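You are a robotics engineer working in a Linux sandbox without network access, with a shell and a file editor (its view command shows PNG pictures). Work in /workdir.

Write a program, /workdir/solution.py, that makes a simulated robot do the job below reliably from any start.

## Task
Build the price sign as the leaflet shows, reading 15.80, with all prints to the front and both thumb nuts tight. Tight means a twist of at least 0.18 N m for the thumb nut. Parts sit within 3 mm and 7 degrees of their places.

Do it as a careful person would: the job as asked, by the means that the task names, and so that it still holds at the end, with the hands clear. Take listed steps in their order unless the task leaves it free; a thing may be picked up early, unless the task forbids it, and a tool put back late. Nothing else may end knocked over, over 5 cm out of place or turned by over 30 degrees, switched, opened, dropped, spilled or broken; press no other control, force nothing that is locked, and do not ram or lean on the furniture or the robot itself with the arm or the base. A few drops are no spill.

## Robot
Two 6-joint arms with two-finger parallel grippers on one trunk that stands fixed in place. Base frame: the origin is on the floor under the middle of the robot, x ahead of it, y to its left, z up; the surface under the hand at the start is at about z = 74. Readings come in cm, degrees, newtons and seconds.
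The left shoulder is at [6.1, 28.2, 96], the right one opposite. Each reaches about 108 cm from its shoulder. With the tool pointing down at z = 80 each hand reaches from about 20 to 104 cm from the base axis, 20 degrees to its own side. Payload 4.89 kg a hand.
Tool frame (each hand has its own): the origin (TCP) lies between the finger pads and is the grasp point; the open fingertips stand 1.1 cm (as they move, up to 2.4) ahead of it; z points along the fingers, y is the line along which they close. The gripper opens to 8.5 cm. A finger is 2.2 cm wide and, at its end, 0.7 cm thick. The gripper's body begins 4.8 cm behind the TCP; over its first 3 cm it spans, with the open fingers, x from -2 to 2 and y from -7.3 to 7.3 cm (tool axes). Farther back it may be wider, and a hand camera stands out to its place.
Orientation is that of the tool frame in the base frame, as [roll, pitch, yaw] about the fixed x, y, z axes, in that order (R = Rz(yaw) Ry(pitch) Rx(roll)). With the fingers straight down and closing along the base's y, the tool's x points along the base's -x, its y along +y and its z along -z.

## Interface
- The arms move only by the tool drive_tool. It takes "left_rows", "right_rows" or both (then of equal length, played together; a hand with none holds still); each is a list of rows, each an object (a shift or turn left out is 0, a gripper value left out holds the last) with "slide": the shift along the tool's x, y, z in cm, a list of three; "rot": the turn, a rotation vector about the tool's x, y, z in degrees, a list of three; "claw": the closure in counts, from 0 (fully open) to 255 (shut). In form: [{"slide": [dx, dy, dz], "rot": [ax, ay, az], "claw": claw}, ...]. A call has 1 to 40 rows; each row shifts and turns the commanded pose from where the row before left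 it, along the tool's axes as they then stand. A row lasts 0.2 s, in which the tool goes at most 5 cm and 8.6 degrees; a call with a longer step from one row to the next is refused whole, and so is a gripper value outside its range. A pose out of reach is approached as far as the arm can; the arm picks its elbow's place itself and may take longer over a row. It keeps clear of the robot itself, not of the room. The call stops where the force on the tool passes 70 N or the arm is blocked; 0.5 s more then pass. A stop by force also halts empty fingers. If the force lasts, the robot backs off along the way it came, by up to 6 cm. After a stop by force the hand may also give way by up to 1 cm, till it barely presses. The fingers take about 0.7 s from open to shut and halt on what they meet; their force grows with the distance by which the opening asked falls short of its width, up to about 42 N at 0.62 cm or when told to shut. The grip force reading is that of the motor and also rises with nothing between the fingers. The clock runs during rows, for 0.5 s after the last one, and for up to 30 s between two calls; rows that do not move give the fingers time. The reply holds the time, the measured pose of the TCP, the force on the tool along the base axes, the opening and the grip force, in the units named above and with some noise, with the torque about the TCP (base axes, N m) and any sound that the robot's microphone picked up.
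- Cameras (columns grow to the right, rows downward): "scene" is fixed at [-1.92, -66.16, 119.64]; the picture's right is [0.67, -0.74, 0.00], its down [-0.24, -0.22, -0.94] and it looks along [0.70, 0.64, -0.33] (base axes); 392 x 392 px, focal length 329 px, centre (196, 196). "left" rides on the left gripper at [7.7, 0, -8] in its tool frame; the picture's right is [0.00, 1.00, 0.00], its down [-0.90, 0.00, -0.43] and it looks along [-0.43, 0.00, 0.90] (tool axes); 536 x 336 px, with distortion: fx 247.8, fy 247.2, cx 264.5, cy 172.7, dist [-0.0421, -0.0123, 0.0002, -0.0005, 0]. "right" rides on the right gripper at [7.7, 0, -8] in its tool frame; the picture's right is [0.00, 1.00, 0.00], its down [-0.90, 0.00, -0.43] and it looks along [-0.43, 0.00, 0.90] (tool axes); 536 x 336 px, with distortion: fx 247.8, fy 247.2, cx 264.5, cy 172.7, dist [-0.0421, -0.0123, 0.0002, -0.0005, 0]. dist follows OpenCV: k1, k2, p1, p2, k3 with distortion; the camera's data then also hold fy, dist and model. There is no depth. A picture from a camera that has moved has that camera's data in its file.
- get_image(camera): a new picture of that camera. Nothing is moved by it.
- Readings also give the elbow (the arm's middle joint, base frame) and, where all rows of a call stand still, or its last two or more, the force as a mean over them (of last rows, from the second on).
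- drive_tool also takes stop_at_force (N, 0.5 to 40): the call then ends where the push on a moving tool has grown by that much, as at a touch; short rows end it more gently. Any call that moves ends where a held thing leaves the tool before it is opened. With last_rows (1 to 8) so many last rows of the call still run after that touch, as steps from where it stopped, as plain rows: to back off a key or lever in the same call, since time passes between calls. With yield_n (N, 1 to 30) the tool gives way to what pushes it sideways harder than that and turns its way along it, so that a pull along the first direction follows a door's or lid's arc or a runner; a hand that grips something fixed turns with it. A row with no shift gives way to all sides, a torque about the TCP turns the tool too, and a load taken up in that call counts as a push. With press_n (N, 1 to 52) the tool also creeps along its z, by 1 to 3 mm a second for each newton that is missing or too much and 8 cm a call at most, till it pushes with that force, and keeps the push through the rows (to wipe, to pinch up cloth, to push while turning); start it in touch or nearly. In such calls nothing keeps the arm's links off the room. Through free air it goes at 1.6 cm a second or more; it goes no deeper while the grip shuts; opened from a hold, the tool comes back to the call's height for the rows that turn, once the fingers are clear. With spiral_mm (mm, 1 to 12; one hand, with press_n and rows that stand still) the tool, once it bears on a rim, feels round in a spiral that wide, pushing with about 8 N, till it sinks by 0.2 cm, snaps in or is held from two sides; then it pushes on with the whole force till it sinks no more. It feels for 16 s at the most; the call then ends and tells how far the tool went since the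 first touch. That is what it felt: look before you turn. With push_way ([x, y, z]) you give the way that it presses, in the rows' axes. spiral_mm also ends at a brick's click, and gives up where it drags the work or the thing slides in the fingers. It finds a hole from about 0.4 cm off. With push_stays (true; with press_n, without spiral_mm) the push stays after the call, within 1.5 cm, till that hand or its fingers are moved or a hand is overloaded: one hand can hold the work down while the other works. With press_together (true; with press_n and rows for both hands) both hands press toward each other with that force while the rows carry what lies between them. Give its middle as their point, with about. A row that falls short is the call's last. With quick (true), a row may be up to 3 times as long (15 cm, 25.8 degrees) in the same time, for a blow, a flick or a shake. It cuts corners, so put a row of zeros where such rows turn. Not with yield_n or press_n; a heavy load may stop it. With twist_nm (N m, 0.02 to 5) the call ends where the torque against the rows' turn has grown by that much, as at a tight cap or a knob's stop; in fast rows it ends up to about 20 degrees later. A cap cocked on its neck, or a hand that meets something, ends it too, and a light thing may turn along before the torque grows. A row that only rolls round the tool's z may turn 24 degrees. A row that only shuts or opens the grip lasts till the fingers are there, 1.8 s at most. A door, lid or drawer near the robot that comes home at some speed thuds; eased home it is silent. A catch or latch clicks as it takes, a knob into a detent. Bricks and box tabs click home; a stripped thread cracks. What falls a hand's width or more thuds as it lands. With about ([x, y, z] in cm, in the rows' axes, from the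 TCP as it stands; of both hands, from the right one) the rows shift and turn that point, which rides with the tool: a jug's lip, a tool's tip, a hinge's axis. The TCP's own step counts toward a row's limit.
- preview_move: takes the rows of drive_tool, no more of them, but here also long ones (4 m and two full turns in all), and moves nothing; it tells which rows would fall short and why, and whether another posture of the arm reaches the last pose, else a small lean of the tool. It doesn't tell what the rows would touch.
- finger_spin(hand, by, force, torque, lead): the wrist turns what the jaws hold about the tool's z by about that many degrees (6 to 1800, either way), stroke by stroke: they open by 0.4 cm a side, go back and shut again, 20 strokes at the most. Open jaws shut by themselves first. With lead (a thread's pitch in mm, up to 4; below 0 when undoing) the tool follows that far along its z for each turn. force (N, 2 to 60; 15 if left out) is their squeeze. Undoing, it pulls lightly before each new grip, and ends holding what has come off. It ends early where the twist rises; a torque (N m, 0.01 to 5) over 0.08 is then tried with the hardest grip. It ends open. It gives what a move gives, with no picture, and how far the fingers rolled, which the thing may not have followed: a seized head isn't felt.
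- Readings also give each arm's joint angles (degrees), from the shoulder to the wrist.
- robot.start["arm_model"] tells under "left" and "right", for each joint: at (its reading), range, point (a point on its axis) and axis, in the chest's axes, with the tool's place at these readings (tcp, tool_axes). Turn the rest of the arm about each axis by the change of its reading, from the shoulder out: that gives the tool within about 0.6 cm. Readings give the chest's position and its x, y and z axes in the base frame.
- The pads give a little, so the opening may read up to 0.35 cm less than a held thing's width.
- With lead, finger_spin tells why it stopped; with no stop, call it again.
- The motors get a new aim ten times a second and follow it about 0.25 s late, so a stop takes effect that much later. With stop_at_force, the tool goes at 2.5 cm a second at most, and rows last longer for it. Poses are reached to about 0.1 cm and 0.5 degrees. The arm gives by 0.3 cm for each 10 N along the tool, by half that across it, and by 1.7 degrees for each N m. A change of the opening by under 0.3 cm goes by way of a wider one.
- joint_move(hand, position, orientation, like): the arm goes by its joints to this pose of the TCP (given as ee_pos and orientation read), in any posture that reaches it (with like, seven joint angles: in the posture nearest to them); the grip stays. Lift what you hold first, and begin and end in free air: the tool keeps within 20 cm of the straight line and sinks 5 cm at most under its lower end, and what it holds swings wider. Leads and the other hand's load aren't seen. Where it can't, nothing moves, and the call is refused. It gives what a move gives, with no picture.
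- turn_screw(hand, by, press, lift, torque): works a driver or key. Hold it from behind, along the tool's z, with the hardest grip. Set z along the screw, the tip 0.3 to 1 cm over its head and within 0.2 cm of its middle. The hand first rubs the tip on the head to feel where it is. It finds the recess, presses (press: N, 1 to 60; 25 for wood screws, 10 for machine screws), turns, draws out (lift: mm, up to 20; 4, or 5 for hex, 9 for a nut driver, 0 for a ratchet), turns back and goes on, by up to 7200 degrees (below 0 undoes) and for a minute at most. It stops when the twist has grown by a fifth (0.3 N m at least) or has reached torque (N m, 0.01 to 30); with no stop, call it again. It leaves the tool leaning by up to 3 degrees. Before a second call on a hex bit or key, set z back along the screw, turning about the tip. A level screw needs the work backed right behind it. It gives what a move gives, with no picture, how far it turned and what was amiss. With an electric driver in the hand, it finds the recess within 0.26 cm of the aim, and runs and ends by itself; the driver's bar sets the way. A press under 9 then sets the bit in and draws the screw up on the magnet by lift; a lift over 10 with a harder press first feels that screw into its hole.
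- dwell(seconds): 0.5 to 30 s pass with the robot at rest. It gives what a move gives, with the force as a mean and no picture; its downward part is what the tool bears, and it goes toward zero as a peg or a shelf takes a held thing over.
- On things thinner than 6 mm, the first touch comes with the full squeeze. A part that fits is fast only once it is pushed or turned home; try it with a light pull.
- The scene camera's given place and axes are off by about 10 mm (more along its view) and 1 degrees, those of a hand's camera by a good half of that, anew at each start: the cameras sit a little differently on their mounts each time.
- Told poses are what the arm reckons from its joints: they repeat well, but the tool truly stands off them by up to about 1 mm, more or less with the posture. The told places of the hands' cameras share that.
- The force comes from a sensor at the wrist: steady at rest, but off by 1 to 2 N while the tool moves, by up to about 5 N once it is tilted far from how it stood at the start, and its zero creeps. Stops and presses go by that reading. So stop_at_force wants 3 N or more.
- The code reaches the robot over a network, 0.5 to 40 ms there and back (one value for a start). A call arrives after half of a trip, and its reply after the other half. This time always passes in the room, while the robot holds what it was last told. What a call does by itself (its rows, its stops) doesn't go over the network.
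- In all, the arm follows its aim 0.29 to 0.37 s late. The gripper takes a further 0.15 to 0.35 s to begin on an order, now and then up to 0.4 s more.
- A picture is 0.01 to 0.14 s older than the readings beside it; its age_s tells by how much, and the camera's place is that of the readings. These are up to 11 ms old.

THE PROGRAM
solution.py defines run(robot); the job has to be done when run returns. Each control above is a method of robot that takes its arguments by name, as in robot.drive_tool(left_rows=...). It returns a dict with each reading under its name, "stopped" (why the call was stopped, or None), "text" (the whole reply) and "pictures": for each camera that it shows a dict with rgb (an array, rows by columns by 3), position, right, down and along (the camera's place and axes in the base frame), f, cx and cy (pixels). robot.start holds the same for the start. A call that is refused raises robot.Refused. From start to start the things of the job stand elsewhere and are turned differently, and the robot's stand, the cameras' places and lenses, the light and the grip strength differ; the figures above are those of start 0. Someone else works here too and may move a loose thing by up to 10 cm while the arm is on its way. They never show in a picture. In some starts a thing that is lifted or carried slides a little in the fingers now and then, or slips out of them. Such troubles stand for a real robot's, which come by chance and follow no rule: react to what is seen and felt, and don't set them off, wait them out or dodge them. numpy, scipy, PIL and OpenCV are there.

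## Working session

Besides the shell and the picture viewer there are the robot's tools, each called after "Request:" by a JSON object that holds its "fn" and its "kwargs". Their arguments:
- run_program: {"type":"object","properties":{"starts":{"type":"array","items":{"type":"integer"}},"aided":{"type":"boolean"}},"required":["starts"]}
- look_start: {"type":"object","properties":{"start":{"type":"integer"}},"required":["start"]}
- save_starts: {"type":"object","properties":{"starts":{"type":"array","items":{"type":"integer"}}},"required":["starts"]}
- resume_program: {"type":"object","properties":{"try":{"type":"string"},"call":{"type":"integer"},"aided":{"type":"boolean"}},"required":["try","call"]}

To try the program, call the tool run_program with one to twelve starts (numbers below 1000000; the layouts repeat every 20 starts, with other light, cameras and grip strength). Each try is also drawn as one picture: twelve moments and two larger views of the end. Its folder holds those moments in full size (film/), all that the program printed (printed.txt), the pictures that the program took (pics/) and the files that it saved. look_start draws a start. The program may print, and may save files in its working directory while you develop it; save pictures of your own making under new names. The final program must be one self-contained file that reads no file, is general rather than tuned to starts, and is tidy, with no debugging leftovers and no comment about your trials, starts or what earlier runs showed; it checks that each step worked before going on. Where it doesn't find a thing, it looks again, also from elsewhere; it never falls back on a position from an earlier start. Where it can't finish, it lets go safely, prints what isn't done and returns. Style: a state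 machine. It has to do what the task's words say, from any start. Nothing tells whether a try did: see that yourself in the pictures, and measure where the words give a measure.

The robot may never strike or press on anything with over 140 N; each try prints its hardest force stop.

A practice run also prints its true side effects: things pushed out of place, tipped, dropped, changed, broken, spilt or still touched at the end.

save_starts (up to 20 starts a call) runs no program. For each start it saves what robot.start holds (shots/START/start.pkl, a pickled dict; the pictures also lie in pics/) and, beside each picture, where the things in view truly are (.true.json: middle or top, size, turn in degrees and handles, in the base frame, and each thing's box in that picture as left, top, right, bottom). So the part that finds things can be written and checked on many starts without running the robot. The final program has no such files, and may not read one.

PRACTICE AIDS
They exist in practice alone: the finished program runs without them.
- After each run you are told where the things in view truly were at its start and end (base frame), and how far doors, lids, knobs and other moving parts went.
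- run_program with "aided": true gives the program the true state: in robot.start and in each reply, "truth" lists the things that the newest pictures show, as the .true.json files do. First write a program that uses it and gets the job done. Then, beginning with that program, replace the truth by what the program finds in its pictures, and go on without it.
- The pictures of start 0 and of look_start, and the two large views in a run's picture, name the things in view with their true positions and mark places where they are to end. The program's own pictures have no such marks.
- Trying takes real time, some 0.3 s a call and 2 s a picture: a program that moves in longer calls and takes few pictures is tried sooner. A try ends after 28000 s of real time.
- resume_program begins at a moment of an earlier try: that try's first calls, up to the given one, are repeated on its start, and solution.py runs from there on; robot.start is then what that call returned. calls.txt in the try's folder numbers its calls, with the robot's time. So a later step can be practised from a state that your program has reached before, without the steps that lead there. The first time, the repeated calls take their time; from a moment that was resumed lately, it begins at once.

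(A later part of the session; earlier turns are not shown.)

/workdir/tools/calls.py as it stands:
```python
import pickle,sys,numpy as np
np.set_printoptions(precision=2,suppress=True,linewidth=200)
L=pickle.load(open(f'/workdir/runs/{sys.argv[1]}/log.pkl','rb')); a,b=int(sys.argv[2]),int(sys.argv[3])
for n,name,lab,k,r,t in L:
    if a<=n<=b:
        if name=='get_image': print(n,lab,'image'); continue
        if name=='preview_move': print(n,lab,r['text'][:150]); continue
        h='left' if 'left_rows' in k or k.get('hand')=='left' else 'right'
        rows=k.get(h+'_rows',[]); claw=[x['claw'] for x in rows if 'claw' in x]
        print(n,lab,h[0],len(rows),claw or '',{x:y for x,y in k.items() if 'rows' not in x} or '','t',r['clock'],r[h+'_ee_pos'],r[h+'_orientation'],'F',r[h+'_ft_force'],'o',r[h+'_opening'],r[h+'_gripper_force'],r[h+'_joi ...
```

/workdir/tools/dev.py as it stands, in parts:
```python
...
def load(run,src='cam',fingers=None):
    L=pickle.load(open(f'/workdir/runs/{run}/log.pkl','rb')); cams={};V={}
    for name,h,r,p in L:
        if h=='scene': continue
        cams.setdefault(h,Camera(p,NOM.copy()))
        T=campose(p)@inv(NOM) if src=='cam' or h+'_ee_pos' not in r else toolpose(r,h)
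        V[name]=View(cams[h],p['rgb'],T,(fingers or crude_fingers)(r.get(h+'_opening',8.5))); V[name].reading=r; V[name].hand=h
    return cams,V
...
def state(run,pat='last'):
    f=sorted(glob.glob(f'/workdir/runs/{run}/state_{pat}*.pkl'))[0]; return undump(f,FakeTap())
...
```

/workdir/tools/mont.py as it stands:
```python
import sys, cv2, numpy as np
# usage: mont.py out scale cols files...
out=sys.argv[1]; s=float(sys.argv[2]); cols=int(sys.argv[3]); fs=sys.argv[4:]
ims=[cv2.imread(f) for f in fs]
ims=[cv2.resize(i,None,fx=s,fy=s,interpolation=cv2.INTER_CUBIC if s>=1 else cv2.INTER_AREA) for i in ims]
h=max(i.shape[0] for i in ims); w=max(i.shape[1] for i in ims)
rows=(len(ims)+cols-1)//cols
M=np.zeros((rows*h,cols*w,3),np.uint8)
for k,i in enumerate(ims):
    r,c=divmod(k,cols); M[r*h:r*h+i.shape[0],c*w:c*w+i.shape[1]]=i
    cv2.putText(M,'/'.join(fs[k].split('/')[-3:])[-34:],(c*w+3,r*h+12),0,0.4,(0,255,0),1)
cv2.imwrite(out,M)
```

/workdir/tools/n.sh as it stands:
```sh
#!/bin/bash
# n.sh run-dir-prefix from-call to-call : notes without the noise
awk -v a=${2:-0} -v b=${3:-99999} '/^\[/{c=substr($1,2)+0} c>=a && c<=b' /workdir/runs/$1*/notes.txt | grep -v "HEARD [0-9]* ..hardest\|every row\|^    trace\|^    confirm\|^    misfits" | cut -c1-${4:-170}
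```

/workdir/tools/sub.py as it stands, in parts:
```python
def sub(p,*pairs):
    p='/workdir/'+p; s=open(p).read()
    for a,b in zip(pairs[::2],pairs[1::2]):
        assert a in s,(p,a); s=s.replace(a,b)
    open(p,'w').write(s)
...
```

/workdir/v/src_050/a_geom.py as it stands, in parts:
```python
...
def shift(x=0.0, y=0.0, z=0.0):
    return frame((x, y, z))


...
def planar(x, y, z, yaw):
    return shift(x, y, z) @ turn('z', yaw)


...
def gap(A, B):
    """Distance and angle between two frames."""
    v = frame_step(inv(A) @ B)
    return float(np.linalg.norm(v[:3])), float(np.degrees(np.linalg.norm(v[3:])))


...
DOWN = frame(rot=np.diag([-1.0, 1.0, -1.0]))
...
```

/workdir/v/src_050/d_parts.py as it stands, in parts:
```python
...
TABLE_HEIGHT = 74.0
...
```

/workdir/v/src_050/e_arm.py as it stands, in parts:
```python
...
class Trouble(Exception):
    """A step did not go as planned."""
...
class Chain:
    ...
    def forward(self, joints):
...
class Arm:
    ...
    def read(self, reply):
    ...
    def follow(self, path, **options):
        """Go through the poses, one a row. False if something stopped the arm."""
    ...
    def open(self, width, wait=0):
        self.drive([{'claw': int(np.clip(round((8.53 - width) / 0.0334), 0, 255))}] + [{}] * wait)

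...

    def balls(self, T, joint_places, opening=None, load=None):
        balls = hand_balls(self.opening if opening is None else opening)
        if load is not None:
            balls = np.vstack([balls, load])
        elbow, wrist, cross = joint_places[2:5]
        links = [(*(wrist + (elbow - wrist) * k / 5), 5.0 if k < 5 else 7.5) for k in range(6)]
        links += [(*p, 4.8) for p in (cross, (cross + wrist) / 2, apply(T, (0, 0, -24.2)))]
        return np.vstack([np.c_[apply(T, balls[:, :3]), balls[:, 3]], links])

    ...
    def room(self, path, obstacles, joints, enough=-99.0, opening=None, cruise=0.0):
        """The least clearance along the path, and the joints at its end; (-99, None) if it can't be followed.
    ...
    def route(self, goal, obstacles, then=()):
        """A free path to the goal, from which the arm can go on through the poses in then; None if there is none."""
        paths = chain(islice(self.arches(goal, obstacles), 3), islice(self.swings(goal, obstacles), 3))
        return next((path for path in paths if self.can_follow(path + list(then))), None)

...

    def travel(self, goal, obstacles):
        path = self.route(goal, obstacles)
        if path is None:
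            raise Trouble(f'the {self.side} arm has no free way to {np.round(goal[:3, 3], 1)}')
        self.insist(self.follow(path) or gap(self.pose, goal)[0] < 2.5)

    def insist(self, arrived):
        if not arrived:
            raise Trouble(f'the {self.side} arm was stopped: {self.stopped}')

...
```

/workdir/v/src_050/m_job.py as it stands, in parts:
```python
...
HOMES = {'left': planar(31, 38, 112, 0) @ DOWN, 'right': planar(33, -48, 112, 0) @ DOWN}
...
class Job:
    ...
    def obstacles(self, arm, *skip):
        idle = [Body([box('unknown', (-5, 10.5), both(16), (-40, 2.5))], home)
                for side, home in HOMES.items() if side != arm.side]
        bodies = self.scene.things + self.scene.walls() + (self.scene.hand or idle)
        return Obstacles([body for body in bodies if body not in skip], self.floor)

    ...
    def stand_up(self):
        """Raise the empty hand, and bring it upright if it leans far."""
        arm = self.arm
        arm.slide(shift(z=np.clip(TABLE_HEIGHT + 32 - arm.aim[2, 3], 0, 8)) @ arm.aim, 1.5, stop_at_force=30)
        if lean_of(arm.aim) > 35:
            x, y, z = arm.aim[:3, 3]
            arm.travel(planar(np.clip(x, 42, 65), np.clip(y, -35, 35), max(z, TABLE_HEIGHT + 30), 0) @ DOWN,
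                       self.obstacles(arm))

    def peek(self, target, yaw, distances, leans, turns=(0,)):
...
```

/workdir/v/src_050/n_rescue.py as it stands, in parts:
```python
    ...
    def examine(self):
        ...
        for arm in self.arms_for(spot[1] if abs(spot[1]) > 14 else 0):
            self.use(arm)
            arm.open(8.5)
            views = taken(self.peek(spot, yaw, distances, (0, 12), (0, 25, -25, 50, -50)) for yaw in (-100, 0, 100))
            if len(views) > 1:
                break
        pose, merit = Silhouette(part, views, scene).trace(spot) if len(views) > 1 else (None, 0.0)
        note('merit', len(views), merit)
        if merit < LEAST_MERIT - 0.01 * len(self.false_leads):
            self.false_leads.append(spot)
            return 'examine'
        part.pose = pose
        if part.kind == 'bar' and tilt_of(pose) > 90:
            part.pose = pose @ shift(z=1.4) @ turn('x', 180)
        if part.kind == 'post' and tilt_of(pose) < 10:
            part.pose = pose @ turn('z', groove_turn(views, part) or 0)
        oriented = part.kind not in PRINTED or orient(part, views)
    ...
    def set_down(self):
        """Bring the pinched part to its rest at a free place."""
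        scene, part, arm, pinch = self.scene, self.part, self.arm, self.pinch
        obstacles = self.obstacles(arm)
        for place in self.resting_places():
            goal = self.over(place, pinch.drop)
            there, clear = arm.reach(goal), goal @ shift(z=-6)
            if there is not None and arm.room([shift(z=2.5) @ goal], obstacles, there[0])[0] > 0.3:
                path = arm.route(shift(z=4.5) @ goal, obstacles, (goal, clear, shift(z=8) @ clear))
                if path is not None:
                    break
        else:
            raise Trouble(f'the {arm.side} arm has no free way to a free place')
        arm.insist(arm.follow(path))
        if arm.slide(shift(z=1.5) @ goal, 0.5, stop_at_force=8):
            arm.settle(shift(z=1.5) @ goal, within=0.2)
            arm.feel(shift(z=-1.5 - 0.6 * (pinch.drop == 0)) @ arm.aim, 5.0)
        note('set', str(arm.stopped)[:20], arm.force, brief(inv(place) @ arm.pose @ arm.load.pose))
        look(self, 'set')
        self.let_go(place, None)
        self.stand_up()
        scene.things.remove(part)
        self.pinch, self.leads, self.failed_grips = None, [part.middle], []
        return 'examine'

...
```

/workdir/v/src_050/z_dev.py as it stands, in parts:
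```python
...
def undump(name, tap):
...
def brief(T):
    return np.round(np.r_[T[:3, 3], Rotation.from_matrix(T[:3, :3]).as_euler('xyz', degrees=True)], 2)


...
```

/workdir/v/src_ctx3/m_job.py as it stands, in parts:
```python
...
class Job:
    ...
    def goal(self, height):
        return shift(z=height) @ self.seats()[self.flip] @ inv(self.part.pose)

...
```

```bash
cd /workdir; sed -n 1,158p src/z_dev.py | cut -c1-200 | sed -n 1,75p; ls runs/051_start238/state_set* runs/051_start238/film
```

```text
# ======================= development harness (never part of the final program)
import pickle, time, traceback, os


class Tap:
    def __init__(self, robot, calls=0):
        self._r, self.calls, self.log, self.start = robot, calls, [], robot.start
        self.Refused, self.truth, self.clock, self.label = robot.Refused, {}, 0.0, ''
        self.note(robot.start)

    def note(self, reply):
        for t in reply.get('truth') or []:
            if isinstance(t, dict):
                self.truth.setdefault(t['name'], [])
        seen = {}
        tr = reply.get('truth')
        if isinstance(tr, dict):
            tr = tr.get('things', [])
        for t in tr or []:
            seen.setdefault(t['name'], []).append(t)
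        self.seen = seen or getattr(self, 'seen', {})
        self.clock = reply.get('clock', self.clock)

    def __getattr__(self, name):
        def call(**k):
            self.calls += 1
            t = time.time()
            r = getattr(self._r, name)(**k)
            self.note(r)
            extra = [x for x in r['text'].split('\n') if not x.startswith(('left', 'right', 'chest', 'clock', 'stopped', 'taken', 'fingers', 'strokes'))]
            if name == 'preview_move':
                if 'short' in r['text']: note('PREVIEW', r['text'][:160])
            elif extra and name != 'get_image': note('HEARD', self.calls, extra); print('HEARD', self.calls, self.label, extra)
            self.log.append((self.calls, name, self.label, k, {a: b for a, b in r.items() if a != 'pictures'}, time.time() - t))
            return r
        return call


def dump(job, tap, name):
    class P(pickle.Pickler):
        def persistent_id(self, o):
            if o is tap: return 'robot'
            if isinstance(o, type) and globals().get(o.__name__) is o and o.__module__ == Tap.__module__: return o.__name__
            if isinstance(o, np.ndarray) and o.ndim == 3 and o.shape[0] == 336: return 'image'
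    with open(name, 'wb') as f: P(f).dump(job)


def undump(name, tap):
    class U(pickle.Unpickler):
        def persistent_load(self, p):
            return tap if p == 'robot' else np.zeros((336, 536, 3), np.float32) if p == 'image' else globals()[p]
    with open(name, 'rb') as f: job = U(f).load()
    if 'fitted' not in job.__dict__:
        n = job.__dict__.pop('step'); job.refits = 0; job.fitted, job.shaken, job.refound = {}, bool(job.part and job.part.astray), None
        for k, (name, x) in enumerate(STEPS[:n]):
            job.fitted[k] = min([t for t in job.scene.things if t.name == name and t.placed], key=lambda t: np.linalg.norm(t.pose[:3, 3] - apply(job.base.pose, (x, 0, 0))))
    job.__dict__.setdefault('barred', [])
    return job


NOTES = None


def note(*words):
    print('   ', *[np.round(w, 2) if isinstance(w, (float, np.ndarray)) else (w[0], round(w[1], 2)) if isinstance(w, tuple) and len(w) == 2 else w for w in words], flush=True, file=NOTES)


def brief(T):
    return np.round(np.r_[T[:3, 3], Rotation.from_matrix(T[:3, :3]).as_euler('xyz', degrees=True)], 2)


TRUE_NAMES = {'number one tile': '1', 'number five tile': '5', 'decimal point tile': '.', 'number eight tile': '8',
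              'number zero tile': '0', 'unit tile': 'unit', 'number six tile': '6', 'number three tile': '3',
runs/051_start238/state_set_down_184.pkl
runs/051_start238/state_set_down_214.pkl
runs/051_start238/state_set_down_244.pkl
runs/051_start238/state_set_down_274.pkl
runs/051_start238/state_set_down_304.pkl
runs/051_start238/state_set_down_555.pkl

runs/051_start238/film:
00_0s.png
01_34s.png
02_64s.png
03_106s.png
04_156s.png
05_230s.png
06_292s.png
07_419s.png
08_576s.png
09_752s.png
10_837s.png
11_962s.png
```

```bash
cd /workdir; cat > tools/state.py <<'EOF'
"""offline: load(run, statefile) -> job with a dummy robot"""
import pickle, glob, sys
import numpy as np
np.set_printoptions(precision=2, suppress=True, linewidth=200)
exec(compile(''.join(open(f).read() for f in sorted(glob.glob('/workdir/src/[a-z]_*.py'))), 'all', 'exec'))
class Dummy:
    Refused = RuntimeError
    def preview_move(self, **k): return {'text': 'ok'}
def load_state(path): return undump('/workdir/runs/' + path, Dummy())
def load_log(run): return {e[0]: e for e in pickle.load(open(f'/workdir/runs/{run}/log.pkl', 'rb'))}
EOF
python - <<'EOF'
exec(open('/workdir/tools/state.py').read())
L = load_log('051_start238'); r = L[219][4]
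print(r['stopped']); print(r['left_joint angles'], r['left_elbow'])
job = load_state('051_start238/state_set_down_214.pkl'); arm = job.arm
arm.read(r); T, P, A = arm.chain.forward(arm.joints); print(P, A, job.scene.left_edge, job.scene.front_edge)
b = arm.balls(arm.pose, P); print(b[-9:])
print(arm.room([arm.pose], job.obstacles(arm), arm.joints))
for t in job.scene.things: print(t.name, brief(t.pose))
print([ (n, e[4]['text'][:200]) for n, e in L.items() if 564 < n < 572 and e[1] == 'preview_move'])
EOF
```

```text
stopped in row 9 (left hand): the arm was blocked (forearm on something outside); the commanded pose is now the measured one
[20.4, 40.5, 0.0, 136.7, 193.5, 148.9, -108.3] [31.69, 31.7, 128.31]
[[  6.    42.    96.  ]
 [  1.19  29.06  96.  ]
 [ 31.63  31.72 128.31]
 [ 33.43  31.05  89.17]
 [ 29.    19.15  89.17]
 [ 42.35  23.33  87.01]] [[ 0.    0.   -1.  ]
 [ 0.35  0.94  0.  ]
 [ 0.35  0.94  0.  ]
 [-0.35 -0.94  0.  ]
 [ 0.9  -0.33  0.28]
 [-0.43 -0.75  0.5 ]] 62.599999999999866 16.800000000000004
[[ 33.43  31.05  89.17   5.  ]
 [ 33.07  31.19  97.     5.  ]
 [ 32.71  31.32 104.83   5.  ]
 [ 32.35  31.45 112.66   5.  ]
 [ 31.99  31.59 120.48   5.  ]
 [ 31.63  31.72 128.31   7.5 ]
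 [ 29.    19.15  89.17   4.8 ]
 [ 31.22  25.1   89.17   4.8 ]
 [ 38.02  15.79  91.95   4.8 ]]
(np.float64(1.2744171781408653), array([  20.42,   40.48,  136.69,  193.26,  148.85, -108.16]))
base [ 55.88   0.75  74.     0.     0.   -96.57]
leaflet [ 81.34  -0.07  74.     0.     0.   -89.88]
tile rack [ 36.76  28.06  74.01   0.     0.   -90.1 ]
6 [ 36.78  37.96  74.81   0.     0.   -90.1 ]
0 [ 36.76  31.36  74.81   0.     0.   -90.1 ]
tile rack [ 62.95  39.82  74.01   0.     0.   -95.63]
8 [ 63.92  49.68  74.81   0.     0.   -95.63]
unit [ 63.27  43.11  74.81   0.     0.   -95.63]
3 [ 62.62  36.54  74.81   0.     0.   -95.63]
star rack [  72.74   31.38   74.      0.      0.   -109.1 ]
star [  72.74   31.38   74.8     0.      0.   -109.1 ]
board rack [  70.54  -19.16   74.      0.      0.   -113.42]
board [  70.54  -19.16   74.8     0.      0.   -113.42]
post rack [  39.73  -33.45   74.      0.      0.   -114.31]
post [  41.18  -30.26   74.8     0.      0.   -114.31]
post [ 38.29 -36.64  74.8    0.     0.    65.69]
rail [  71.33    8.23   74.      0.      0.   -114.83]
bar [ 38.34  -8.54  74.     0.     0.   -88.44]
nut [ 45.48 -13.19  74.     0.     0.     0.03]
nut [ 46.53 -18.77  74.     0.     0.     0.33]
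1 [ 57.01  10.55  75.6    0.     0.   -96.57]
5 [ 56.54   6.48  75.6    0.     0.   -96.57]
[]
```

View /workdir/runs/051_start238/film/11_962s.png

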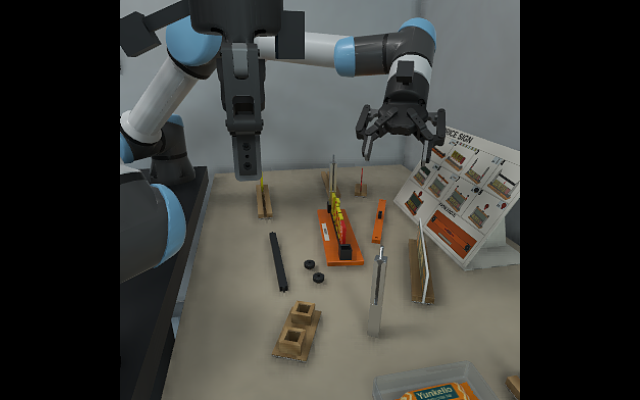

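```bash
cd /workdir; tools/n.sh 051_start242 618 760 230 | grep -v "^\[" | head -24; ls runs/051_start242/pics | grep png | awk -F_ '$1>=620 && $1<=650' | tr '\n' ' '; cat src/h_stray.py
```

```text
    HEARD 620 ['heard: thud']
    DROP board
    leads [ 54.82 -43.59  78.84   0.19] [ 49.27 -42.06  76.66   0.15] [ 53.5  -45.41  75.25   0.14] [ 41.57 -21.3  104.17  -0.07] [ 47.96 -37.61  81.6   -0.07] [ 44.06 -22.33  95.04  -0.12]
    merit 3 0.17
    merit 3 0.13
    merit 3 0.12
    SETBACK examine the board was not found
    leads [ 54.18 -44.98  75.61   0.18] [ 51.29 -43.02  76.89   0.08] [ 41.41 -21.06 103.31  -0.03] [ 42.6  -21.32 101.75  -0.04] [ 49.18 -37.94  82.35  -0.1 ] [ 41.44 -21.25 105.25  -0.11] [ 46.25 -14.67  87.05   0.03] [ 61.96 -4
    merit 3 -0.1
    merit 3 -0.13
    merit 3 0.09
    SETBACK examine the board was not found
    leads [ 54.5  -49.64  74.9    0.19] [ 50.04 -40.44  78.53   0.15] [ 50.85 -40.13  79.15   0.13] [ 42.93 -21.26 102.6   -0.05] [ 46.53 -25.93  92.43  -0.11] [ 42.47 -21.47 102.26  -0.12] [ 56.98 -53.1   78.19   0.31] [ 48.77 -2
    merit 3 0.08


# ---------------------------------------------------------------- a part that has fallen

TINT_OF = {'black': 'dark', 'hole': 'dark', 'white': 'cool', 'teal': 'cool', 'mirror': 'steel'}
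PRINTED = ('tile', 'star', 'board')
LEAST_MERIT = 0.58
ROUGH_CLIMB = ((24, 2.0), (12, 1.0), (6, 0.4))
FINE_CLIMB = ((100, 1.2), (50, 0.6), (20, 0.3), (8, 0.15))


def skin(solids, count):
    """About count spots on the surface of a part: their places, their areas as vectors along the normals,
    and their materials. A print counts as what it is printed on."""
    low, high = bounds(solids)
    size, plain, spots = high - low, [], []
    for s in solids:
        plain.append((np.eye(4), Solid(MATERIALS[plain[-1][1].material], s.pose, s.half, s.is_round)
                      if s.material == UNKNOWN else s))
    cell = np.sqrt(2 * (size @ np.roll(size, 1)) / count)
    for k, side in product(range(3), (-1, 1)):
        counts = np.where(np.arange(3) == k, 1, np.maximum(2, np.round(size / cell))).astype(int)
        grid = np.meshgrid(*(a + (np.arange(n) + 0.5) / n * d for a, d, n in zip(low, size, counts)))
        eye = (low + high) / 2 + 500 * side * np.eye(3)[k]
        rays = np.stack(grid, -1).reshape(-1, 3) - eye
        depth, material, normal = cast(eye, rays, plain)
        hit = np.isfinite(depth)
        normal[normal[:, k] * side < 0.1] = side * np.eye(3)[k]
        area = np.prod(size / counts) / size[k] / np.abs(normal[hit]).sum(1, keepdims=True)
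        spots.append((eye + rays[hit] * depth[hit, None], normal[hit] * area, material[hit]))
    return (np.concatenate(column) for column in zip(*spots))


class Silhouette:
    """Where several views show a part's colours that no known thing accounts for, and the poses that explain it."""

    def __init__(self, part, views, scene):
        self.part, self.views, self.scene = part, views, scene
        self.points, self.areas, self.materials = skin(part.solids, 260)
        low, high = bounds(part.solids)
        self.middle, self.half = frame((low + high) / 2), (high - low) / 2
        names = [TINT_OF.get(MATERIALS[m], MATERIALS[m]) for m in self.materials]
        names, self.layer = np.unique(names, return_inverse=True)
        self.pictures = [self.picture(view, names) for view in views]
        self.supports = Obstacles(pieces(scene.things), TABLE_HEIGHT)
        self.dice = np.random.default_rng(0)

    def picture(self, view, names):
        """The view without distortion: for each tint, 1 where it is unexplained and -1 where it is lacking;
        and the depth of the known things."""
        camera, scene = view.camera, self.scene
        grid = np.stack(np.meshgrid(*map(np.arange, camera.size)), -1)
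        rays = np.dstack([(grid - camera.centre) / camera.focal, np.ones(grid.shape[:2])])
        placed = [(t.pose, s) for t in scene.things for s in t.solids if s.material != UNKNOWN or t.kind == 'board']
        table = box('table', (scene.front_edge + 1, scene.back_edge - 3), (-75, scene.left_edge - 1),
                    (70, TABLE_HEIGHT - 0.3))
        placed += [(np.eye(4), table)] + [(view.tool, s) for s in view.masks]
        depth, material, _ = cast(view.pose[:3, 3], rays[::2, ::2].reshape(-1, 3) @ view.pose[:3, :3].T, placed)
        depth, material = (a.reshape(rays[::2, ::2].shape[:2]).repeat(2, 0).repeat(2, 1) for a in (depth, material))
        shown, layers = tints(view.sample(camera.pixels(rays), cv2.GaussianBlur(view.rgb, (0, 0), 0.7))), []
        gaps = np.ones((9, 9) if self.part.kind in PRINTED else (3, 3))
        for name in names:
            tint = cv2.morphologyEx(shown[name], cv2.MORPH_CLOSE, gaps)
            explained = (tints(PALETTE)[name] > 0.3)[material] | np.isin(material, (FIGURES, UNKNOWN)) | np.isinf(depth)
            explained = cv2.dilate(explained.astype(np.uint8), np.ones((7, 7)))
            layers.append(cv2.GaussianBlur(tint * (2 - explained) - 1, (0, 0), 1.0))
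        return np.pad(layers, ((0, 0), (1, 1), (1, 1))), np.pad(depth, 1, constant_values=np.inf)

    def weigh(self, poses):
        """For each pose, the picture area that agrees with it less that which doesn't, and the area in all."""
        poses = poses.astype(np.float32)
        points = poses[:, :3, :3] @ self.points.T.astype(np.float32) + poses[:, :3, 3:]
        areas = poses[:, :3, :3] @ self.areas.T.astype(np.float32)
        sizes = np.linalg.norm(self.areas, axis=1).astype(np.float32)
        telling = (self.materials != MIRROR) | (areas[:, 2] > 0.5 * sizes)
        lowest = points[:, 2].min(1) - TABLE_HEIGHT
        astray = np.maximum(np.maximum(-0.1 - lowest, lowest - 21), 0)
        score, total = np.zeros(len(poses)), np.full(len(poses), 1e-6)
        for view, (layers, depth) in zip(self.views, self.pictures):
            T, camera = view.pose.astype(np.float32), view.camera
            rays = points - T[:3, 3:]
            x, y, z = np.moveaxis(T[:3, :3].T @ rays, 1, 0)
            z = np.maximum(z, 14)
            area = np.maximum(-(areas * rays).sum(1), 0) / z ** 3 * float(camera.focal.prod())
            u, v = (np.clip(w / z * float(f) + float(c + 1.5), 0, n + 1).astype(int)
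                    for w, f, c, n in zip((x, y), camera.focal, camera.centre, camera.size))
            agreement = np.where(depth[v, u] < z - 0.3, -0.1, layers[self.layer, v, u] * telling)
            score += (area * agreement).sum(1)
            total += (area * telling).sum(1)
        return score - 0.3 * astray * total, total

    def climb(self, poses, stages):
        """Improve the poses by random steps; each stage gives how many to keep and the size (cm) of the steps."""
        middle, half = self.middle, self.half
        levers = np.r_[1, 1, 1, np.hypot(np.roll(half, 1), np.roll(half, 2)) / 1.5]
        for keep, size in stages:
            poses = poses[np.argsort(-self.weigh(poses)[0])[:keep]]
            keep = len(poses)
            for _ in range(8):
                steps = self.dice.normal(size=(keep * 16, 6)) * self.dice.random((keep * 16, 6)) * size / levers
                steps[::16] = 0
                tries = poses.repeat(16, 0) @ middle @ step_frames(steps) @ inv(middle)
                poses = tries[self.weigh(tries)[0].reshape(keep, 16).argmax(1) + 16 * np.arange(keep)]
        return poses[np.argsort(-self.weigh(poses)[0])]

    def turned(self, count):
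        """Poses at the origin that are turned every way, half of them square to the table."""
        turns = Rotation.from_euler('z', self.dice.uniform(0, 7, (count, 1))) * \
            Rotation.create_group('O')[self.dice.integers(0, 24, count)]
        steps = np.c_[np.zeros((count, 3)), turns.as_rotvec()]
        steps[::2, 3:] = Rotation.from_quat(self.dice.normal(size=(count, 4))).as_rotvec()[::2]
        return step_frames(steps)

    def guesses(self, count):
        """Poses on or a little over the table, each of which lays a spot of the part on an unexplained pixel."""
        guesses = [np.empty((0, 4, 4))]
        for view, (layers, _) in zip(self.views, self.pictures):
            pixels = np.argwhere(layers.max(0) > 0.2)[:, ::-1] - 1
            if len(pixels):
                poses, camera, eye = self.turned(count), view.camera, view.pose[:3, 3]
                rays = np.c_[(self.dice.choice(pixels, count) - camera.centre) / camera.focal, np.ones(count)]
                rays = rays @ view.pose[:3, :3].T
                upward = poses[:, 2, :3] @ self.areas.T / np.linalg.norm(self.areas, axis=1)
                telling = upward > np.where(self.materials == MIRROR, 0.5, -0.1)
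                chosen = self.points[(self.dice.random(telling.shape) * telling).argmax(1)]
                spots = np.einsum('nij,nj->ni', poses[:, :3, :3], chosen)
                heights = spots[:, 2] - (poses[:, 2, :3] @ self.points.T).min(1) + 8 * self.dice.random(count) ** 3
                depths = (TABLE_HEIGHT + heights - eye[2]) / np.minimum(rays[:, 2], -0.1)
                poses[:, :3, 3] = eye + rays * depths[:, None] - spots
                guesses.append(poses)
        return np.concatenate(guesses)

    def candidates(self, near):
        """The spots where the part may be and their merits, the likeliest first."""
        poses, matches = self.guesses(8000), []
        for _ in range(16):
            if len(poses):
                middles = (poses @ self.middle)[:, :2, 3]
                seed = middles[np.linalg.norm(middles - near[:2], axis=1).argmin()]
                local = np.linalg.norm(middles - seed, axis=1) < 8 + self.half.max()
                pose = self.climb(poses[local][:2000], ROUGH_CLIMB)[:1]
                matches.append((np.divide(*self.weigh(pose))[0], pose))
                poses = poses[~local]
        results = [self.polish(pose) for _, pose in sorted(matches, key=lambda match: -match[0])[:6]]
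        return [((pose @ self.middle)[:3, 3], merit) for pose, merit in sorted(results, key=lambda r: -r[1])]

    def trace(self, spot):
        """The pose of the part, which lies about the spot, and its merit."""
        around = step_frames(np.c_[spot + self.dice.normal(size=(2000, 3)), np.zeros((2000, 3))])
        poses = np.concatenate([around @ self.turned(2000) @ inv(self.middle), self.guesses(2000)])
        near = np.linalg.norm((poses @ self.middle)[:, :3, 3] - spot, axis=1) < 6
        expected = [self.part.pose] if np.linalg.norm(self.part.middle - spot) < 6 else []
        return self.polish([*self.climb(poses[near], FINE_CLIMB)[:4], *expected])

    def best_fit(self, starts):
        """Fit the part to the edges from each pose; gives the best result and its merit (up to 1)."""
        middle, results = self.middle, []
        solids = [s.moved(inv(middle)) for s in self.part.solids]
        for start in starts:
            body = Body(solids, start @ middle)
            fit = Fit(self.views, {body: spread(0.6, 0.6, 0.6, 8, 8, 8)}, self.scene.things, reaches=(5, 3, 2))
            results.append((body.pose @ inv(middle), fit.share(body)))
        poses, shares = map(np.array, zip(*results))
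        scores, totals = self.weigh(poses)
        afloat = self.supports.clearances(poses, np.c_[self.points, np.zeros(len(self.points))])
        shares -= 0.3 * ramp(afloat, 0.5, 1.5)
        note('trace', shares, scores / totals.max())
        best = np.argmax(shares + 1.5 * scores / totals.max())
        return poses[best], (2 * shares[best] + scores[best] / totals[best]) / 3

    def polish(self, poses):
        """The best pose, and its merit, that the edges give from these: as they are, squared and flipped.
        The bar looks much the same on its side as on its foot, so both are tried."""
        pose, _ = self.best_fit([*poses, *(squared(pose, self.points) for pose in poses)])
        body = self.part.solids[0].pose
        if self.part.kind == 'bar':
            roll = np.degrees(np.arctan2(*pose[2, 1:3]))
            rolled = [pose @ body @ turn('x', angle - roll) @ inv(body) for angle in (0, 90)]
            pose, _ = self.best_fit([pose, *rolled, *(squared(T, self.points) for T in rolled)])
        for axis in 'xy':
            pose, merit = self.best_fit([pose, squared(pose, self.points), pose @ body @ turn(axis, 180) @ inv(body)])
        rest = squared(pose, self.points)
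        on_table = abs(apply(rest, self.points)[:, 2].min() - TABLE_HEIGHT) < 0.01
        moved = np.linalg.norm(apply(rest, self.points) - apply(pose, self.points), axis=1).max()
        return rest if on_table and moved < 0.3 else pose, merit


def squared(pose, points):
    """The pose turned about its top till one of its axes is vertical, and set on the table if that is near."""
    k = np.abs(pose[2, :3]).argmax()
    axis, world = pose[:3, k] * np.sign(pose[2, k]), apply(pose, points)
    top = frame(world[world @ axis > np.quantile(world @ axis, 0.8) - 0.01].mean(0))
    pose = top @ frame(rot=Rotation.align_vectors([(0, 0, 1)], [axis])[0].as_matrix()) @ inv(top) @ pose
    height = apply(pose, points)[:, 2].min() - TABLE_HEIGHT
    return shift(z=-height * (height < 1.0)) @ pose


def print_on(view, part, margin=0.0):
    """The hues on the part's front."""
    width, y = (np.ptp(bounds(part.solids), axis=0)[:2] / 2).round(1)
    xs, zs = (both(3.6), (4.2, 6.4)) if part.kind == 'star' else (both(2 * width - 0.5), (1.8, 6.6))
    rgb = face(view, part, np.add(xs, (-margin, margin + 0.01)), np.add(zs, (-margin, margin + 0.01)), -y)
    return cv2.GaussianBlur(rgb / (rgb.sum(2, keepdims=True) + 20), (0, 0), 1.2)


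def orient(part, views):
    """Of the poses in which a printed part looks the same but for its print, give it the one that shows the print
    as it was read. False if none does, as when it lies on its face."""
    pose, centre, matches = part.pose, shift(z=part.height / 2), []
    for spin, flip in product((0, 180), (0,) if part.kind == 'star' else (0, 180)):
        part.pose = pose @ centre @ turn('z', spin) @ turn('y', flip) @ inv(centre)
        eyes = [apply(inv(part.pose @ centre), view.pose[:3, 3]) for view in views]
        seen = [print_on(view, part, 0.2) for view, eye in zip(views, eyes) if -eye[1] > 0.25 * np.linalg.norm(eye)]
        scores = [cv2.matchTemplate(hues, part.print, cv2.TM_CCOEFF_NORMED).max() for hues in seen
                  if hues[3:-3, 3:-3].std((0, 1)).sum() > 0.35 * part.print.std((0, 1)).sum()]
        matches.append((max(scores, default=0.0), part.pose))
    note('orient', np.array([m[0] for m in matches]))
    score, best = max(matches, key=lambda match: match[0])
    part.pose = best if score > 0.5 else pose
    return score > 0.5
```

```bash
cd /workdir; ls runs/051_start242/pics | grep png | sed -n '135,160p' | tr '\n' ' '; python tools/calls.py 051_start242 618 642 | cut -c1-150 | grep -v "every row"; ls runs/051_start242/film | tail -5
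```

```text
1390_right.png 1393_right.png 1398_left.png 1401_left.png 1404_left.png 1409_right.png 1412_right.png 1415_right.png 1419_right.png 1422_right.png 1425_right.png 1429_right.png 1432_right.png 1435_right.png 150_left.png 153_left.png 156_left.png 161_left.png 168_left.png 171_left.png 177_left.png 182_left.png 185_left.png 188_left.png 191_left.png 195_left.png 618 grasp board image
620 carry board r 17 [198]  t 926.5 [59.43, -0.29, 104.85] [179.8, -0.1, -97.1] F [0.5, 0.4, 0.0] o 1.88 0.0  
621 recover board r 2  {'stop_at_force': 30} t 928.1 [59.44, -0.31, 107.17] [179.9, -0.1, -97.1] F [0.4, 0.3, 0.3] o 1.88 0.0  
622 recover board r 1 [1]  t 929.8 [59.44, -0.31, 107.16] [179.9, -0.1, -96.7] F [-0.1, 0.6, -0.3] o 8.52 0.0  
624 recover board r 15   t 933.5 [51.52, -8.16, 103.53] [180.0, -0.1, 170.3] F [0.6, 0.6, -0.1] o 8.52 0.0  
625 recover board image
627 recover board r 12   t 937.9 [65.13, 8.56, 103.83] [179.8, -14.8, 170.4] F [0.8, 0.9, -0.5] o 8.52 0.1  
628 recover board image
629 examine board r 1 [1]  t 941.1 [65.13, 8.56, 103.84] [179.8, -14.8, 170.4] F [0.4, 0.1, -0.2] o 8.52 0.1  
631 examine board r 16   t 945.0 [55.87, -40.84, 101.3] [179.9, -0.1, 80.5] F [0.8, 0.5, -0.3] o 8.52 0.1  
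632 examine board image
634 examine board r 14   t 948.5 [52.25, -43.28, 101.26] [180.0, 0.4, -179.6] F [0.8, 0.6, -0.1] o 8.52 0.1  
635 examine board image
637 examine board r 14   t 952.1 [55.34, -46.48, 101.28] [-179.8, 0.2, -79.7] F [0.3, 0.8, 0.1] o 8.52 0.1  
638 examine board image
639 examine board r 1 [1]  t 954.4 [55.33, -46.48, 101.29] [-179.8, 0.2, -79.7] F [0.2, 0.7, 0.0] o 8.52 0.1  
641 examine board r 27   t 960.5 [50.34, -39.35, 99.14] [-180.0, 0.0, 80.5] F [-0.1, 0.8, -0.5] o 8.52 0.1  
642 examine board image
07_888s.png
08_1095s.png
09_1351s.png
10_1758s.png
11_2063s.png
```

```bash
cd /workdir; ls runs/051_start242/pics | grep png | sort -n | awk -F_ '$1>=615 && $1<=720' | tr '\n' ' '; python - <<'EOF'
import glob, json, re
fs = sorted(glob.glob('/workdir/runs/051_start242/pics/*_right.json'), key=lambda f: int(re.findall(r'(\d+)_right', f)[0]))
for f in fs:
    n = int(re.findall(r'(\d+)_right', f)[0])
    if 615 < n < 720:
        d = json.load(open(f)); print(n, d.get('position'))
EOF
```

```text
652_right.png 656_right.png 659_right.png 662_right.png 666_right.png 672_right.png 679_right.png 683_right.png 687_right.png 690_right.png 693_right.png 697_right.png 700_right.png 703_right.png 707_right.png 710_right.png 714_right.png 652 [58.55, -7.7, 93.79]
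656 [58.54, -7.72, 97.54]
659 [42.61, 2.19, 102.9]
662 [73.45, -27.28, 99.56]
666 [79.42, -36.45, 94.06]
672 [79.4, -36.38, 93.07]
679 [43.95, -6.74, 111.66]
683 [59.8, 9.59, 113.66]
687 [57.12, -33.11, 109.47]
690 [44.51, -43.19, 109.34]
693 [56.69, -53.93, 109.36]
697 [51.6, -31.6, 107.26]
700 [38.96, -41.69, 107.2]
703 [51.09, -52.4, 107.17]
707 [61.49, 10.15, 131.92]
710 [48.87, 0.11, 131.93]
714 [60.99, -10.64, 131.88]
```

```bash
cd /workdir/runs/051_start242/pics; python /workdir/tools/mont.py /tmp/m.png 1.2 2 679_right.png 683_right.png 707_right.png 710_right.png
```

```text
(no output)
```

View /tmp/m.png

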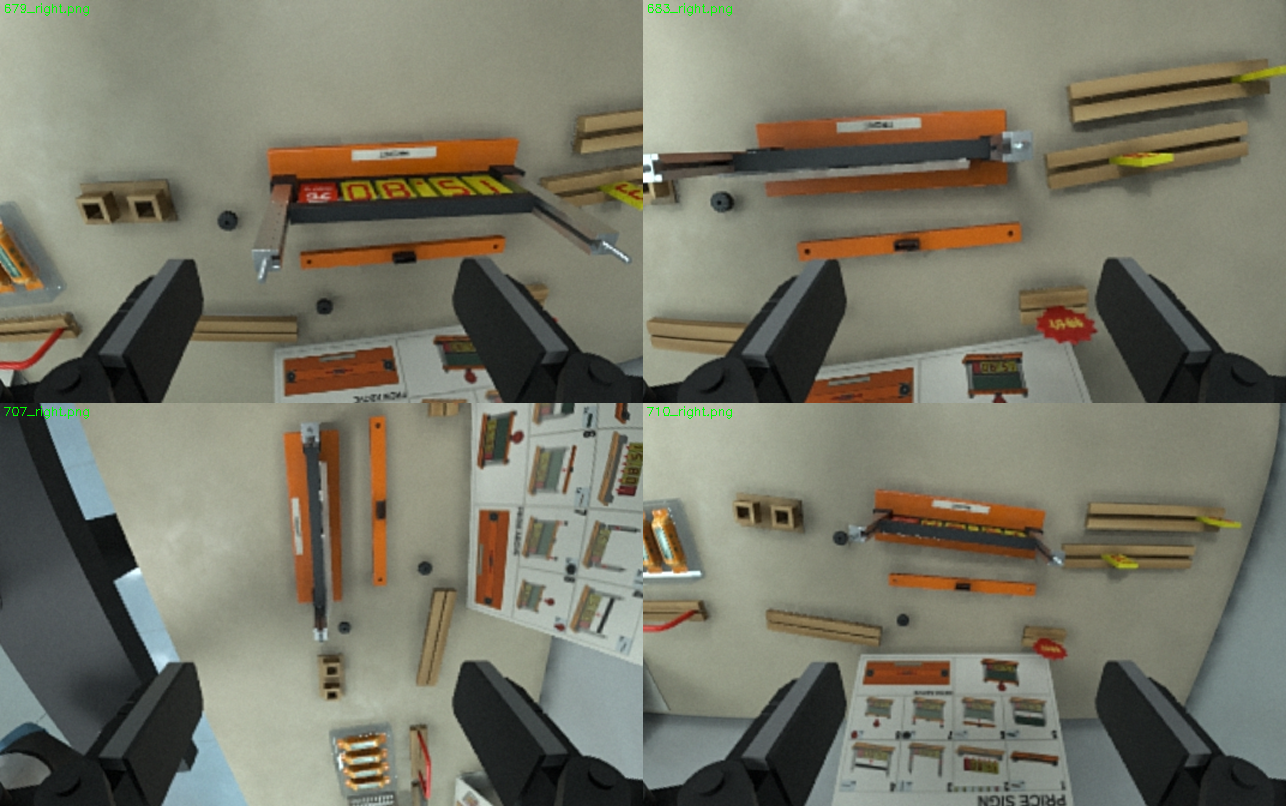

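```bash
cd /workdir; python - <<'EOF'
exec(open('/workdir/tools/sub.py').read())
sub('src/e_arm.py', """    def balls(self, T, joint_places, opening=None, load=None):
""", '''    def balls(self, T, joint_places, opening=None, load=None):
        """The arm as balls. The forearm's end gets a wider berth where it comes down among the things."""
''')
sub('src/e_arm.py', """        links += [(*p, 4.8) for p in""", """        links += [(*wrist, np.interp(wrist[2] - TABLE_HEIGHT, (17, 21), (9, 5)))]
        links += [(*p, 4.8) for p in""")
sub('src/e_arm.py', """for k in range(6)]
        links += [(*wrist""", """for k in range(1, 6)]
        links += [(*wrist""")
sub('src/n_rescue.py', """            if there is not None and arm.room([shift(z=2.5) @ goal], obstacles, there[0])[0] > 0.3:
""", """            if there is not None and arm.room([shift(z=2.5) @ goal], obstacles, there[0])[0] > 0.3 \\
                    and arm.room([goal], obstacles, there[0], opening=pinch.opening)[0] > 0.3:
""")
sub('src/m_job.py', """            arm.travel(planar(np.clip(x, 42, 65), np.clip(y, -35, 35), max(z, TABLE_HEIGHT + 30), 0) @ DOWN,
                       self.obstacles(arm))
""", """            upright = planar(np.clip(x, 42, 65), np.clip(y, -35, 35), max(z, TABLE_HEIGHT + 30), 0) @ DOWN
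            arm.travel(upright, self.obstacles(arm), shift(x=15) @ HOMES[arm.side], HOMES[arm.side])
""")
sub('src/e_arm.py', """    def travel(self, goal, obstacles):
        path = self.route(goal, obstacles)
        if path is None:
            raise Trouble(f'the {self.side} arm has no free way to {np.round(goal[:3, 3], 1)}')
        self.insist(self.follow(path) or gap(self.pose, goal)[0] < 2.5)
""", '''    def travel(self, goal, obstacles, *others):
        """Go to the goal or, if there is no free way to it, to one of the others."""
        for T in (goal, *others):
            path = self.route(T, obstacles)
            if path is not None:
                return self.insist(self.follow(path) or gap(self.pose, T)[0] < 2.5)
        raise Trouble(f'the {self.side} arm has no free way to {np.round(goal[:3, 3], 1)}')
''')
sub('src/n_rescue.py', "LEAST_MERIT - 0.01 * len(self.false_leads):", "LEAST_MERIT - 0.01 * min(len(self.false_leads), 18):")
EOF
./build.sh 051_start238/state_set_down_214.pkl "job.step == 3" | grep -v "long\|unused"
```

```text
(no output)
```

Request:
{"fn": "resume_program", "kwargs": {"try": "051_start238", "call": 214, "aided": true}}

```text
start 238: the program ran to its end; ended at 535 s after 107 calls; force stops 0; side effects: none; picture: runs/052_start238/film.png
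truly, at the start (base frame, cm): sign base middle [55.8, 0.8, 76.2], turned -97.0 degrees; number one tile middle [36.7, 24.8, 78.3], turned -90.0 degrees; number five tile middle [61.9, 30.0, 78.3], turned -96.0 degrees; decimal point tile middle [36.6, 18.2, 78.3], turned -90.0 degrees; number eight tile middle [63.9, 49.7, 78.3], turned -96.0 degrees; number zero tile middle [36.7, 31.4, 78.3], turned -90.0 degrees; unit tile middle [63.3, 43.1, 78.3], turned -96.0 degrees; grooved post middle [41.1, -30.2, 84.0], turned -114.0 degrees; grooved post middle [38.3, -36.6, 84.0], turned 66.0 degrees; middle bar middle [38.2, -8.5, 74.7], turned -89.0 degrees; name board middle [70.6, -19.3, 78.4], turned -114.0 degrees; top rail middle [71.3, 8.2, 75.3], turned -115.0 degrees; offer star middle [72.7, 31.4, 79.2], turned -109.0 degrees; thumb nut middle [45.4, -13.2, 74.8], turned 164.0 degrees; thumb nut middle [46.4, -18.8, 74.8], turned 150.0 degrees; number three tile middle [62.6, 36.6, 78.3], turned -96.0 degrees
truly, at the end (base frame, cm): sign base middle [55.8, 0.8, 76.2], turned -97.0 degrees; number one tile middle [57.0, 10.5, 79.1], turned -96.0 degrees; number five tile middle [56.8, 6.5, 79.1], turned -97.0 degrees; decimal point tile middle [56.1, 3.3, 79.1], turned -96.0 degrees; number eight tile middle [63.9, 49.7, 78.3], turned -96.0 degrees; number zero tile middle [36.7, 31.4, 78.3], turned -90.0 degrees; unit tile middle [63.3, 43.1, 78.3], turned -96.0 degrees; grooved post middle [41.1, -30.2, 84.0], turned -114.0 degrees; grooved post middle [38.3, -36.6, 84.0], turned 66.0 degrees; middle bar middle [38.2, -8.5, 74.7], turned -89.0 degrees; name board middle [70.6, -19.3, 78.4], turned -114.0 degrees; top rail middle [71.3, 8.2, 75.3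], turned -115.0 degrees; offer star middle [72.7, 31.4, 79.2], turned -109.0 degrees; thumb nut middle [45.4, -13.2, 74.8], turned 164.0 degrees; thumb nut middle [46.4, -18.8, 74.8], turned 150.0 degrees; near tile holder middle [36.7, 28.1, 75.0], turned -90.0 degrees
TRACED 236 . at [50.1 36.  77.5] tilt 180 True err [-0.05  0.06  0.02] tilt 180
TRACED 267 . at [50.  27.  74.4] tilt 90 False err [ 0.03  0.11 -0.  ] tilt 91
TRACED 298 . at [50.2 27.  77.5] tilt 0 True err [-0.07  0.09  0.  ] tilt 0
Not done; still to be fitted: 8, 0, unit, post, post, bar, board, rail, nut, nut, star
step 3 calls 321 pictures 20 real 110 own 13 clock 535.0
```

```bash
cd /workdir; grep -h "inspect " runs/051_start238/notes.txt runs/051_start241/notes.txt | grep -v "^\[" | cut -c1-160 | head -40; sed -n 75,125p src/z_dev.py | cut -c1-220
```

```text
    inspect 1 0.89 [-0.03 -0.   -0.01 -0.04  0.33  0.16] err 0.02 -0.00 0.00 yaw 0.6 tilt 0
    inspect 5 0.74 [-0.15  0.01  0.06 -5.56  0.81  0.03] err -0.09 0.26 0.00 yaw -0.4 tilt 7
    inspect . 0.71 [-0.15  0.02 -0.01  0.    1.42  0.02] err -0.03 -0.07 0.00 yaw -0.4 tilt 0
    inspect 1 0.89 [-0.03  0.    0.01  0.16  0.39  0.02] err 0.03 0.04 0.00 yaw 0.6 tilt 0
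    inspect 5 0.68 [-0.09  0.02  0.05 -5.62  0.15 -0.17] err -0.08 0.31 0.00 yaw -0.4 tilt 7
    inspect . 0.71 [-0.04 -0.02  0.04  0.1   0.33  0.07] err -0.02 -0.02 0.00 yaw -0.4 tilt 0
    inspect 8 0.74 [ 0.03 -0.01 -0.12 -1.02  0.07 -0.09] err 0.01 -0.05 0.00 yaw -0.4 tilt 0
    inspect 0 0.68 [-0.02 -0.02  0.02  0.08  0.44  0.04] err 0.04 -0.07 0.00 yaw -0.4 tilt 0
    inspect 1 0.88 [-0.07 -0.    0.07  0.31  0.65 -0.  ] err 0.05 -0.02 0.00 yaw 0.2 tilt 0
    inspect 5 0.76 [ 0.02  0.    0.01  0.09 -0.12 -0.24] err 0.05 0.04 0.00 yaw -0.8 tilt 0
    inspect 1 0.89 [-0.1  -0.02  0.09 -5.81  0.94  0.5 ] err 0.03 0.27 0.00 yaw 0.2 tilt 7
    inspect 5 0.73 [ 0.03  0.    0.02  0.13 -0.17 -0.2 ] err 0.04 -0.07 0.00 yaw -0.8 tilt 0
    inspect . 0.78 [-0.13 -0.   -0.   -0.17  0.8   0.1 ] err 0.05 -0.05 0.00 yaw 0.2 tilt 0
    inspect 1 0.83 [-0.1   0.01  0.1  -5.48  0.91  0.05] err 0.02 0.34 0.00 yaw 0.2 tilt 7
    inspect 5 0.63 [-0.02 -0.01  0.02  0.01  0.11  0.01] err 0.03 0.00 0.00 yaw -0.8 tilt 0
    inspect . 0.64 [-0.09  0.03 -0.02 -0.09  0.59  0.02] err 0.04 0.03 0.00 yaw 0.2 tilt 0
    inspect 8 0.77 [ 0.01  0.04 -0.02  0.    0.22  0.09] err 0.04 0.05 0.00 yaw 0.2 tilt 0
    inspect 0 0.77 [-0.04 -0.05  0.11  0.67  0.56  0.26] err -0.06 0.00 0.00 yaw -0.8 tilt 0
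    inspect unit 0.93 [ 0.02 -0.03  0.03  0.25 -0.24  0.52] err 0.05 -0.02 0.00 yaw 0.2 tilt 0
    inspect 1 0.86 [-0.11  0.    0.05 -6.24  1.16  0.47] err 0.05 0.30 0.00 yaw 0.3 tilt 7
    inspect 5 0.65 [-0.02 -0.02  0.01  0.14  0.17  0.04] err 0.06 -0.04 0.00 yaw 0.3 tilt 0
    inspect . 0.75 [ 0.04  0.01 -0.   -0.33 -0.57  0.04] err 0.06 -0.01 0.00 yaw 0.3 tilt 0
    inspect 8 0.77 [-0.    0.05 -0.03 -0.02  0.36  0.17] err 0.07 0.02 0.00 yaw 0.3 tilt 0
    inspect 0 0.76 [-0.03 -0.04  0.09  0.61  0.47 -0.05] err -0.03 -0.03 0.00 yaw -0.7 tilt 0
    inspect unit 0.93 [-0.   -0.03  0.03  0.14  0.08  0.22] err 0.07 -0.04 0.00 yaw 0.3 tilt 0
    inspect post 0.82 [-0.04  0.02  0.11  0.01  0.12  0.1 ] err -0.02 0.06 0.00 yaw 0.3 tilt 0
              'number zero tile': '0', 'unit tile': 'unit', 'number six tile': '6', 'number three tile': '3',
              'grooved post': 'post', 'middle bar': 'bar', 'name board': 'board', 'top rail': 'rail',
              'thumb nut': 'nut', 'offer star': 'star', 'sign base': 'base', 'near tile holder': 'tile rack', 'far tile holder': 'tile rack',
              'post holder': 'post rack', 'star holder': 'star rack', 'name board holder': 'board rack'}
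TRUE_HEIGHT = {'post': 18.4, 'bar': 1.4, 'board': 7.2, 'rail': 2.6, 'nut': 1.6, 'star': 8.8, 'base': 4.4, 'tile': 7.0, 'post rack': 3.0}


def true_pose(t):
    return planar(t['centre'][0], t['centre'][1], t['foot_top_z'][0], t['yaw'])


def where(job, thing):
    return job.arm.pose @ job.arm.load.pose if thing not in job.scene.things and job.arm.load is not None else thing.pose


def truth_of(job, thing):
    T = where(job, thing)
    c = apply(T, (0, 0, TRUE_HEIGHT.get(thing.kind, 2.0) / 2))
    found = [t for n, ts in job.robot.seen.items() if TRUE_NAMES.get(n) == thing.name for t in ts]
    if not found: return None
    t = min(found, key=lambda t: np.linalg.norm(np.array(t['centre']) - c))
    twins = [o for o in job.scene.things if o.name == thing.name and o is not thing]
    if any(np.linalg.norm(o.pose[:2, 3] - t['centre'][:2]) < 1.5 for o in twins): return None
    return t, (np.array(t['centre']) - c) @ T[:3, :3], 0 if thing.kind == 'nut' else wrap(t['yaw'] - yaw_of(T), 180 if thing.kind in ('bar', 'rail') or 'rack' in thing.kind else 360)


def error(job, thing):
    r = truth_of(job, thing)
    return 'err ?' if r is None else f'err {r[1][0]:.2f} {r[1][1]:.2f} {r[1][2]:.2f} yaw {r[2]:.1f} tilt {r[0]["tilt"]}'


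def look(job, where):
    if job.robot.seen and LOOK:
        job.arm.look(); check(job, where)


LOOK = True


def check(job, where):
    """compare all with the truth"""
    held = job.part if job.arm.load is not None else None
    for thing in job.scene.things + ([held] if held else []):
        r = truth_of(job, thing)
        if r is None or thing.astray: continue
        t, d, dy = r
        odd = np.linalg.norm(d) > (0.24 if thing is held else 0.35 if thing.placed else 0.7) or abs(dy) > 4 or t['tilt'] > (1 if thing is held else 4)
        key = np.round(d * 3).tolist() if thing is held else t['centre']
        if odd and getattr(thing, 'told', None) != key:
            thing.told = key
            line = f'EVENT {job.robot.calls} {job.robot.label} {where}: {thing.name} {"held" if thing is held else ""} {error(job, thing)} {t["foot_top_z"]} open {job.arm.opening}'
```

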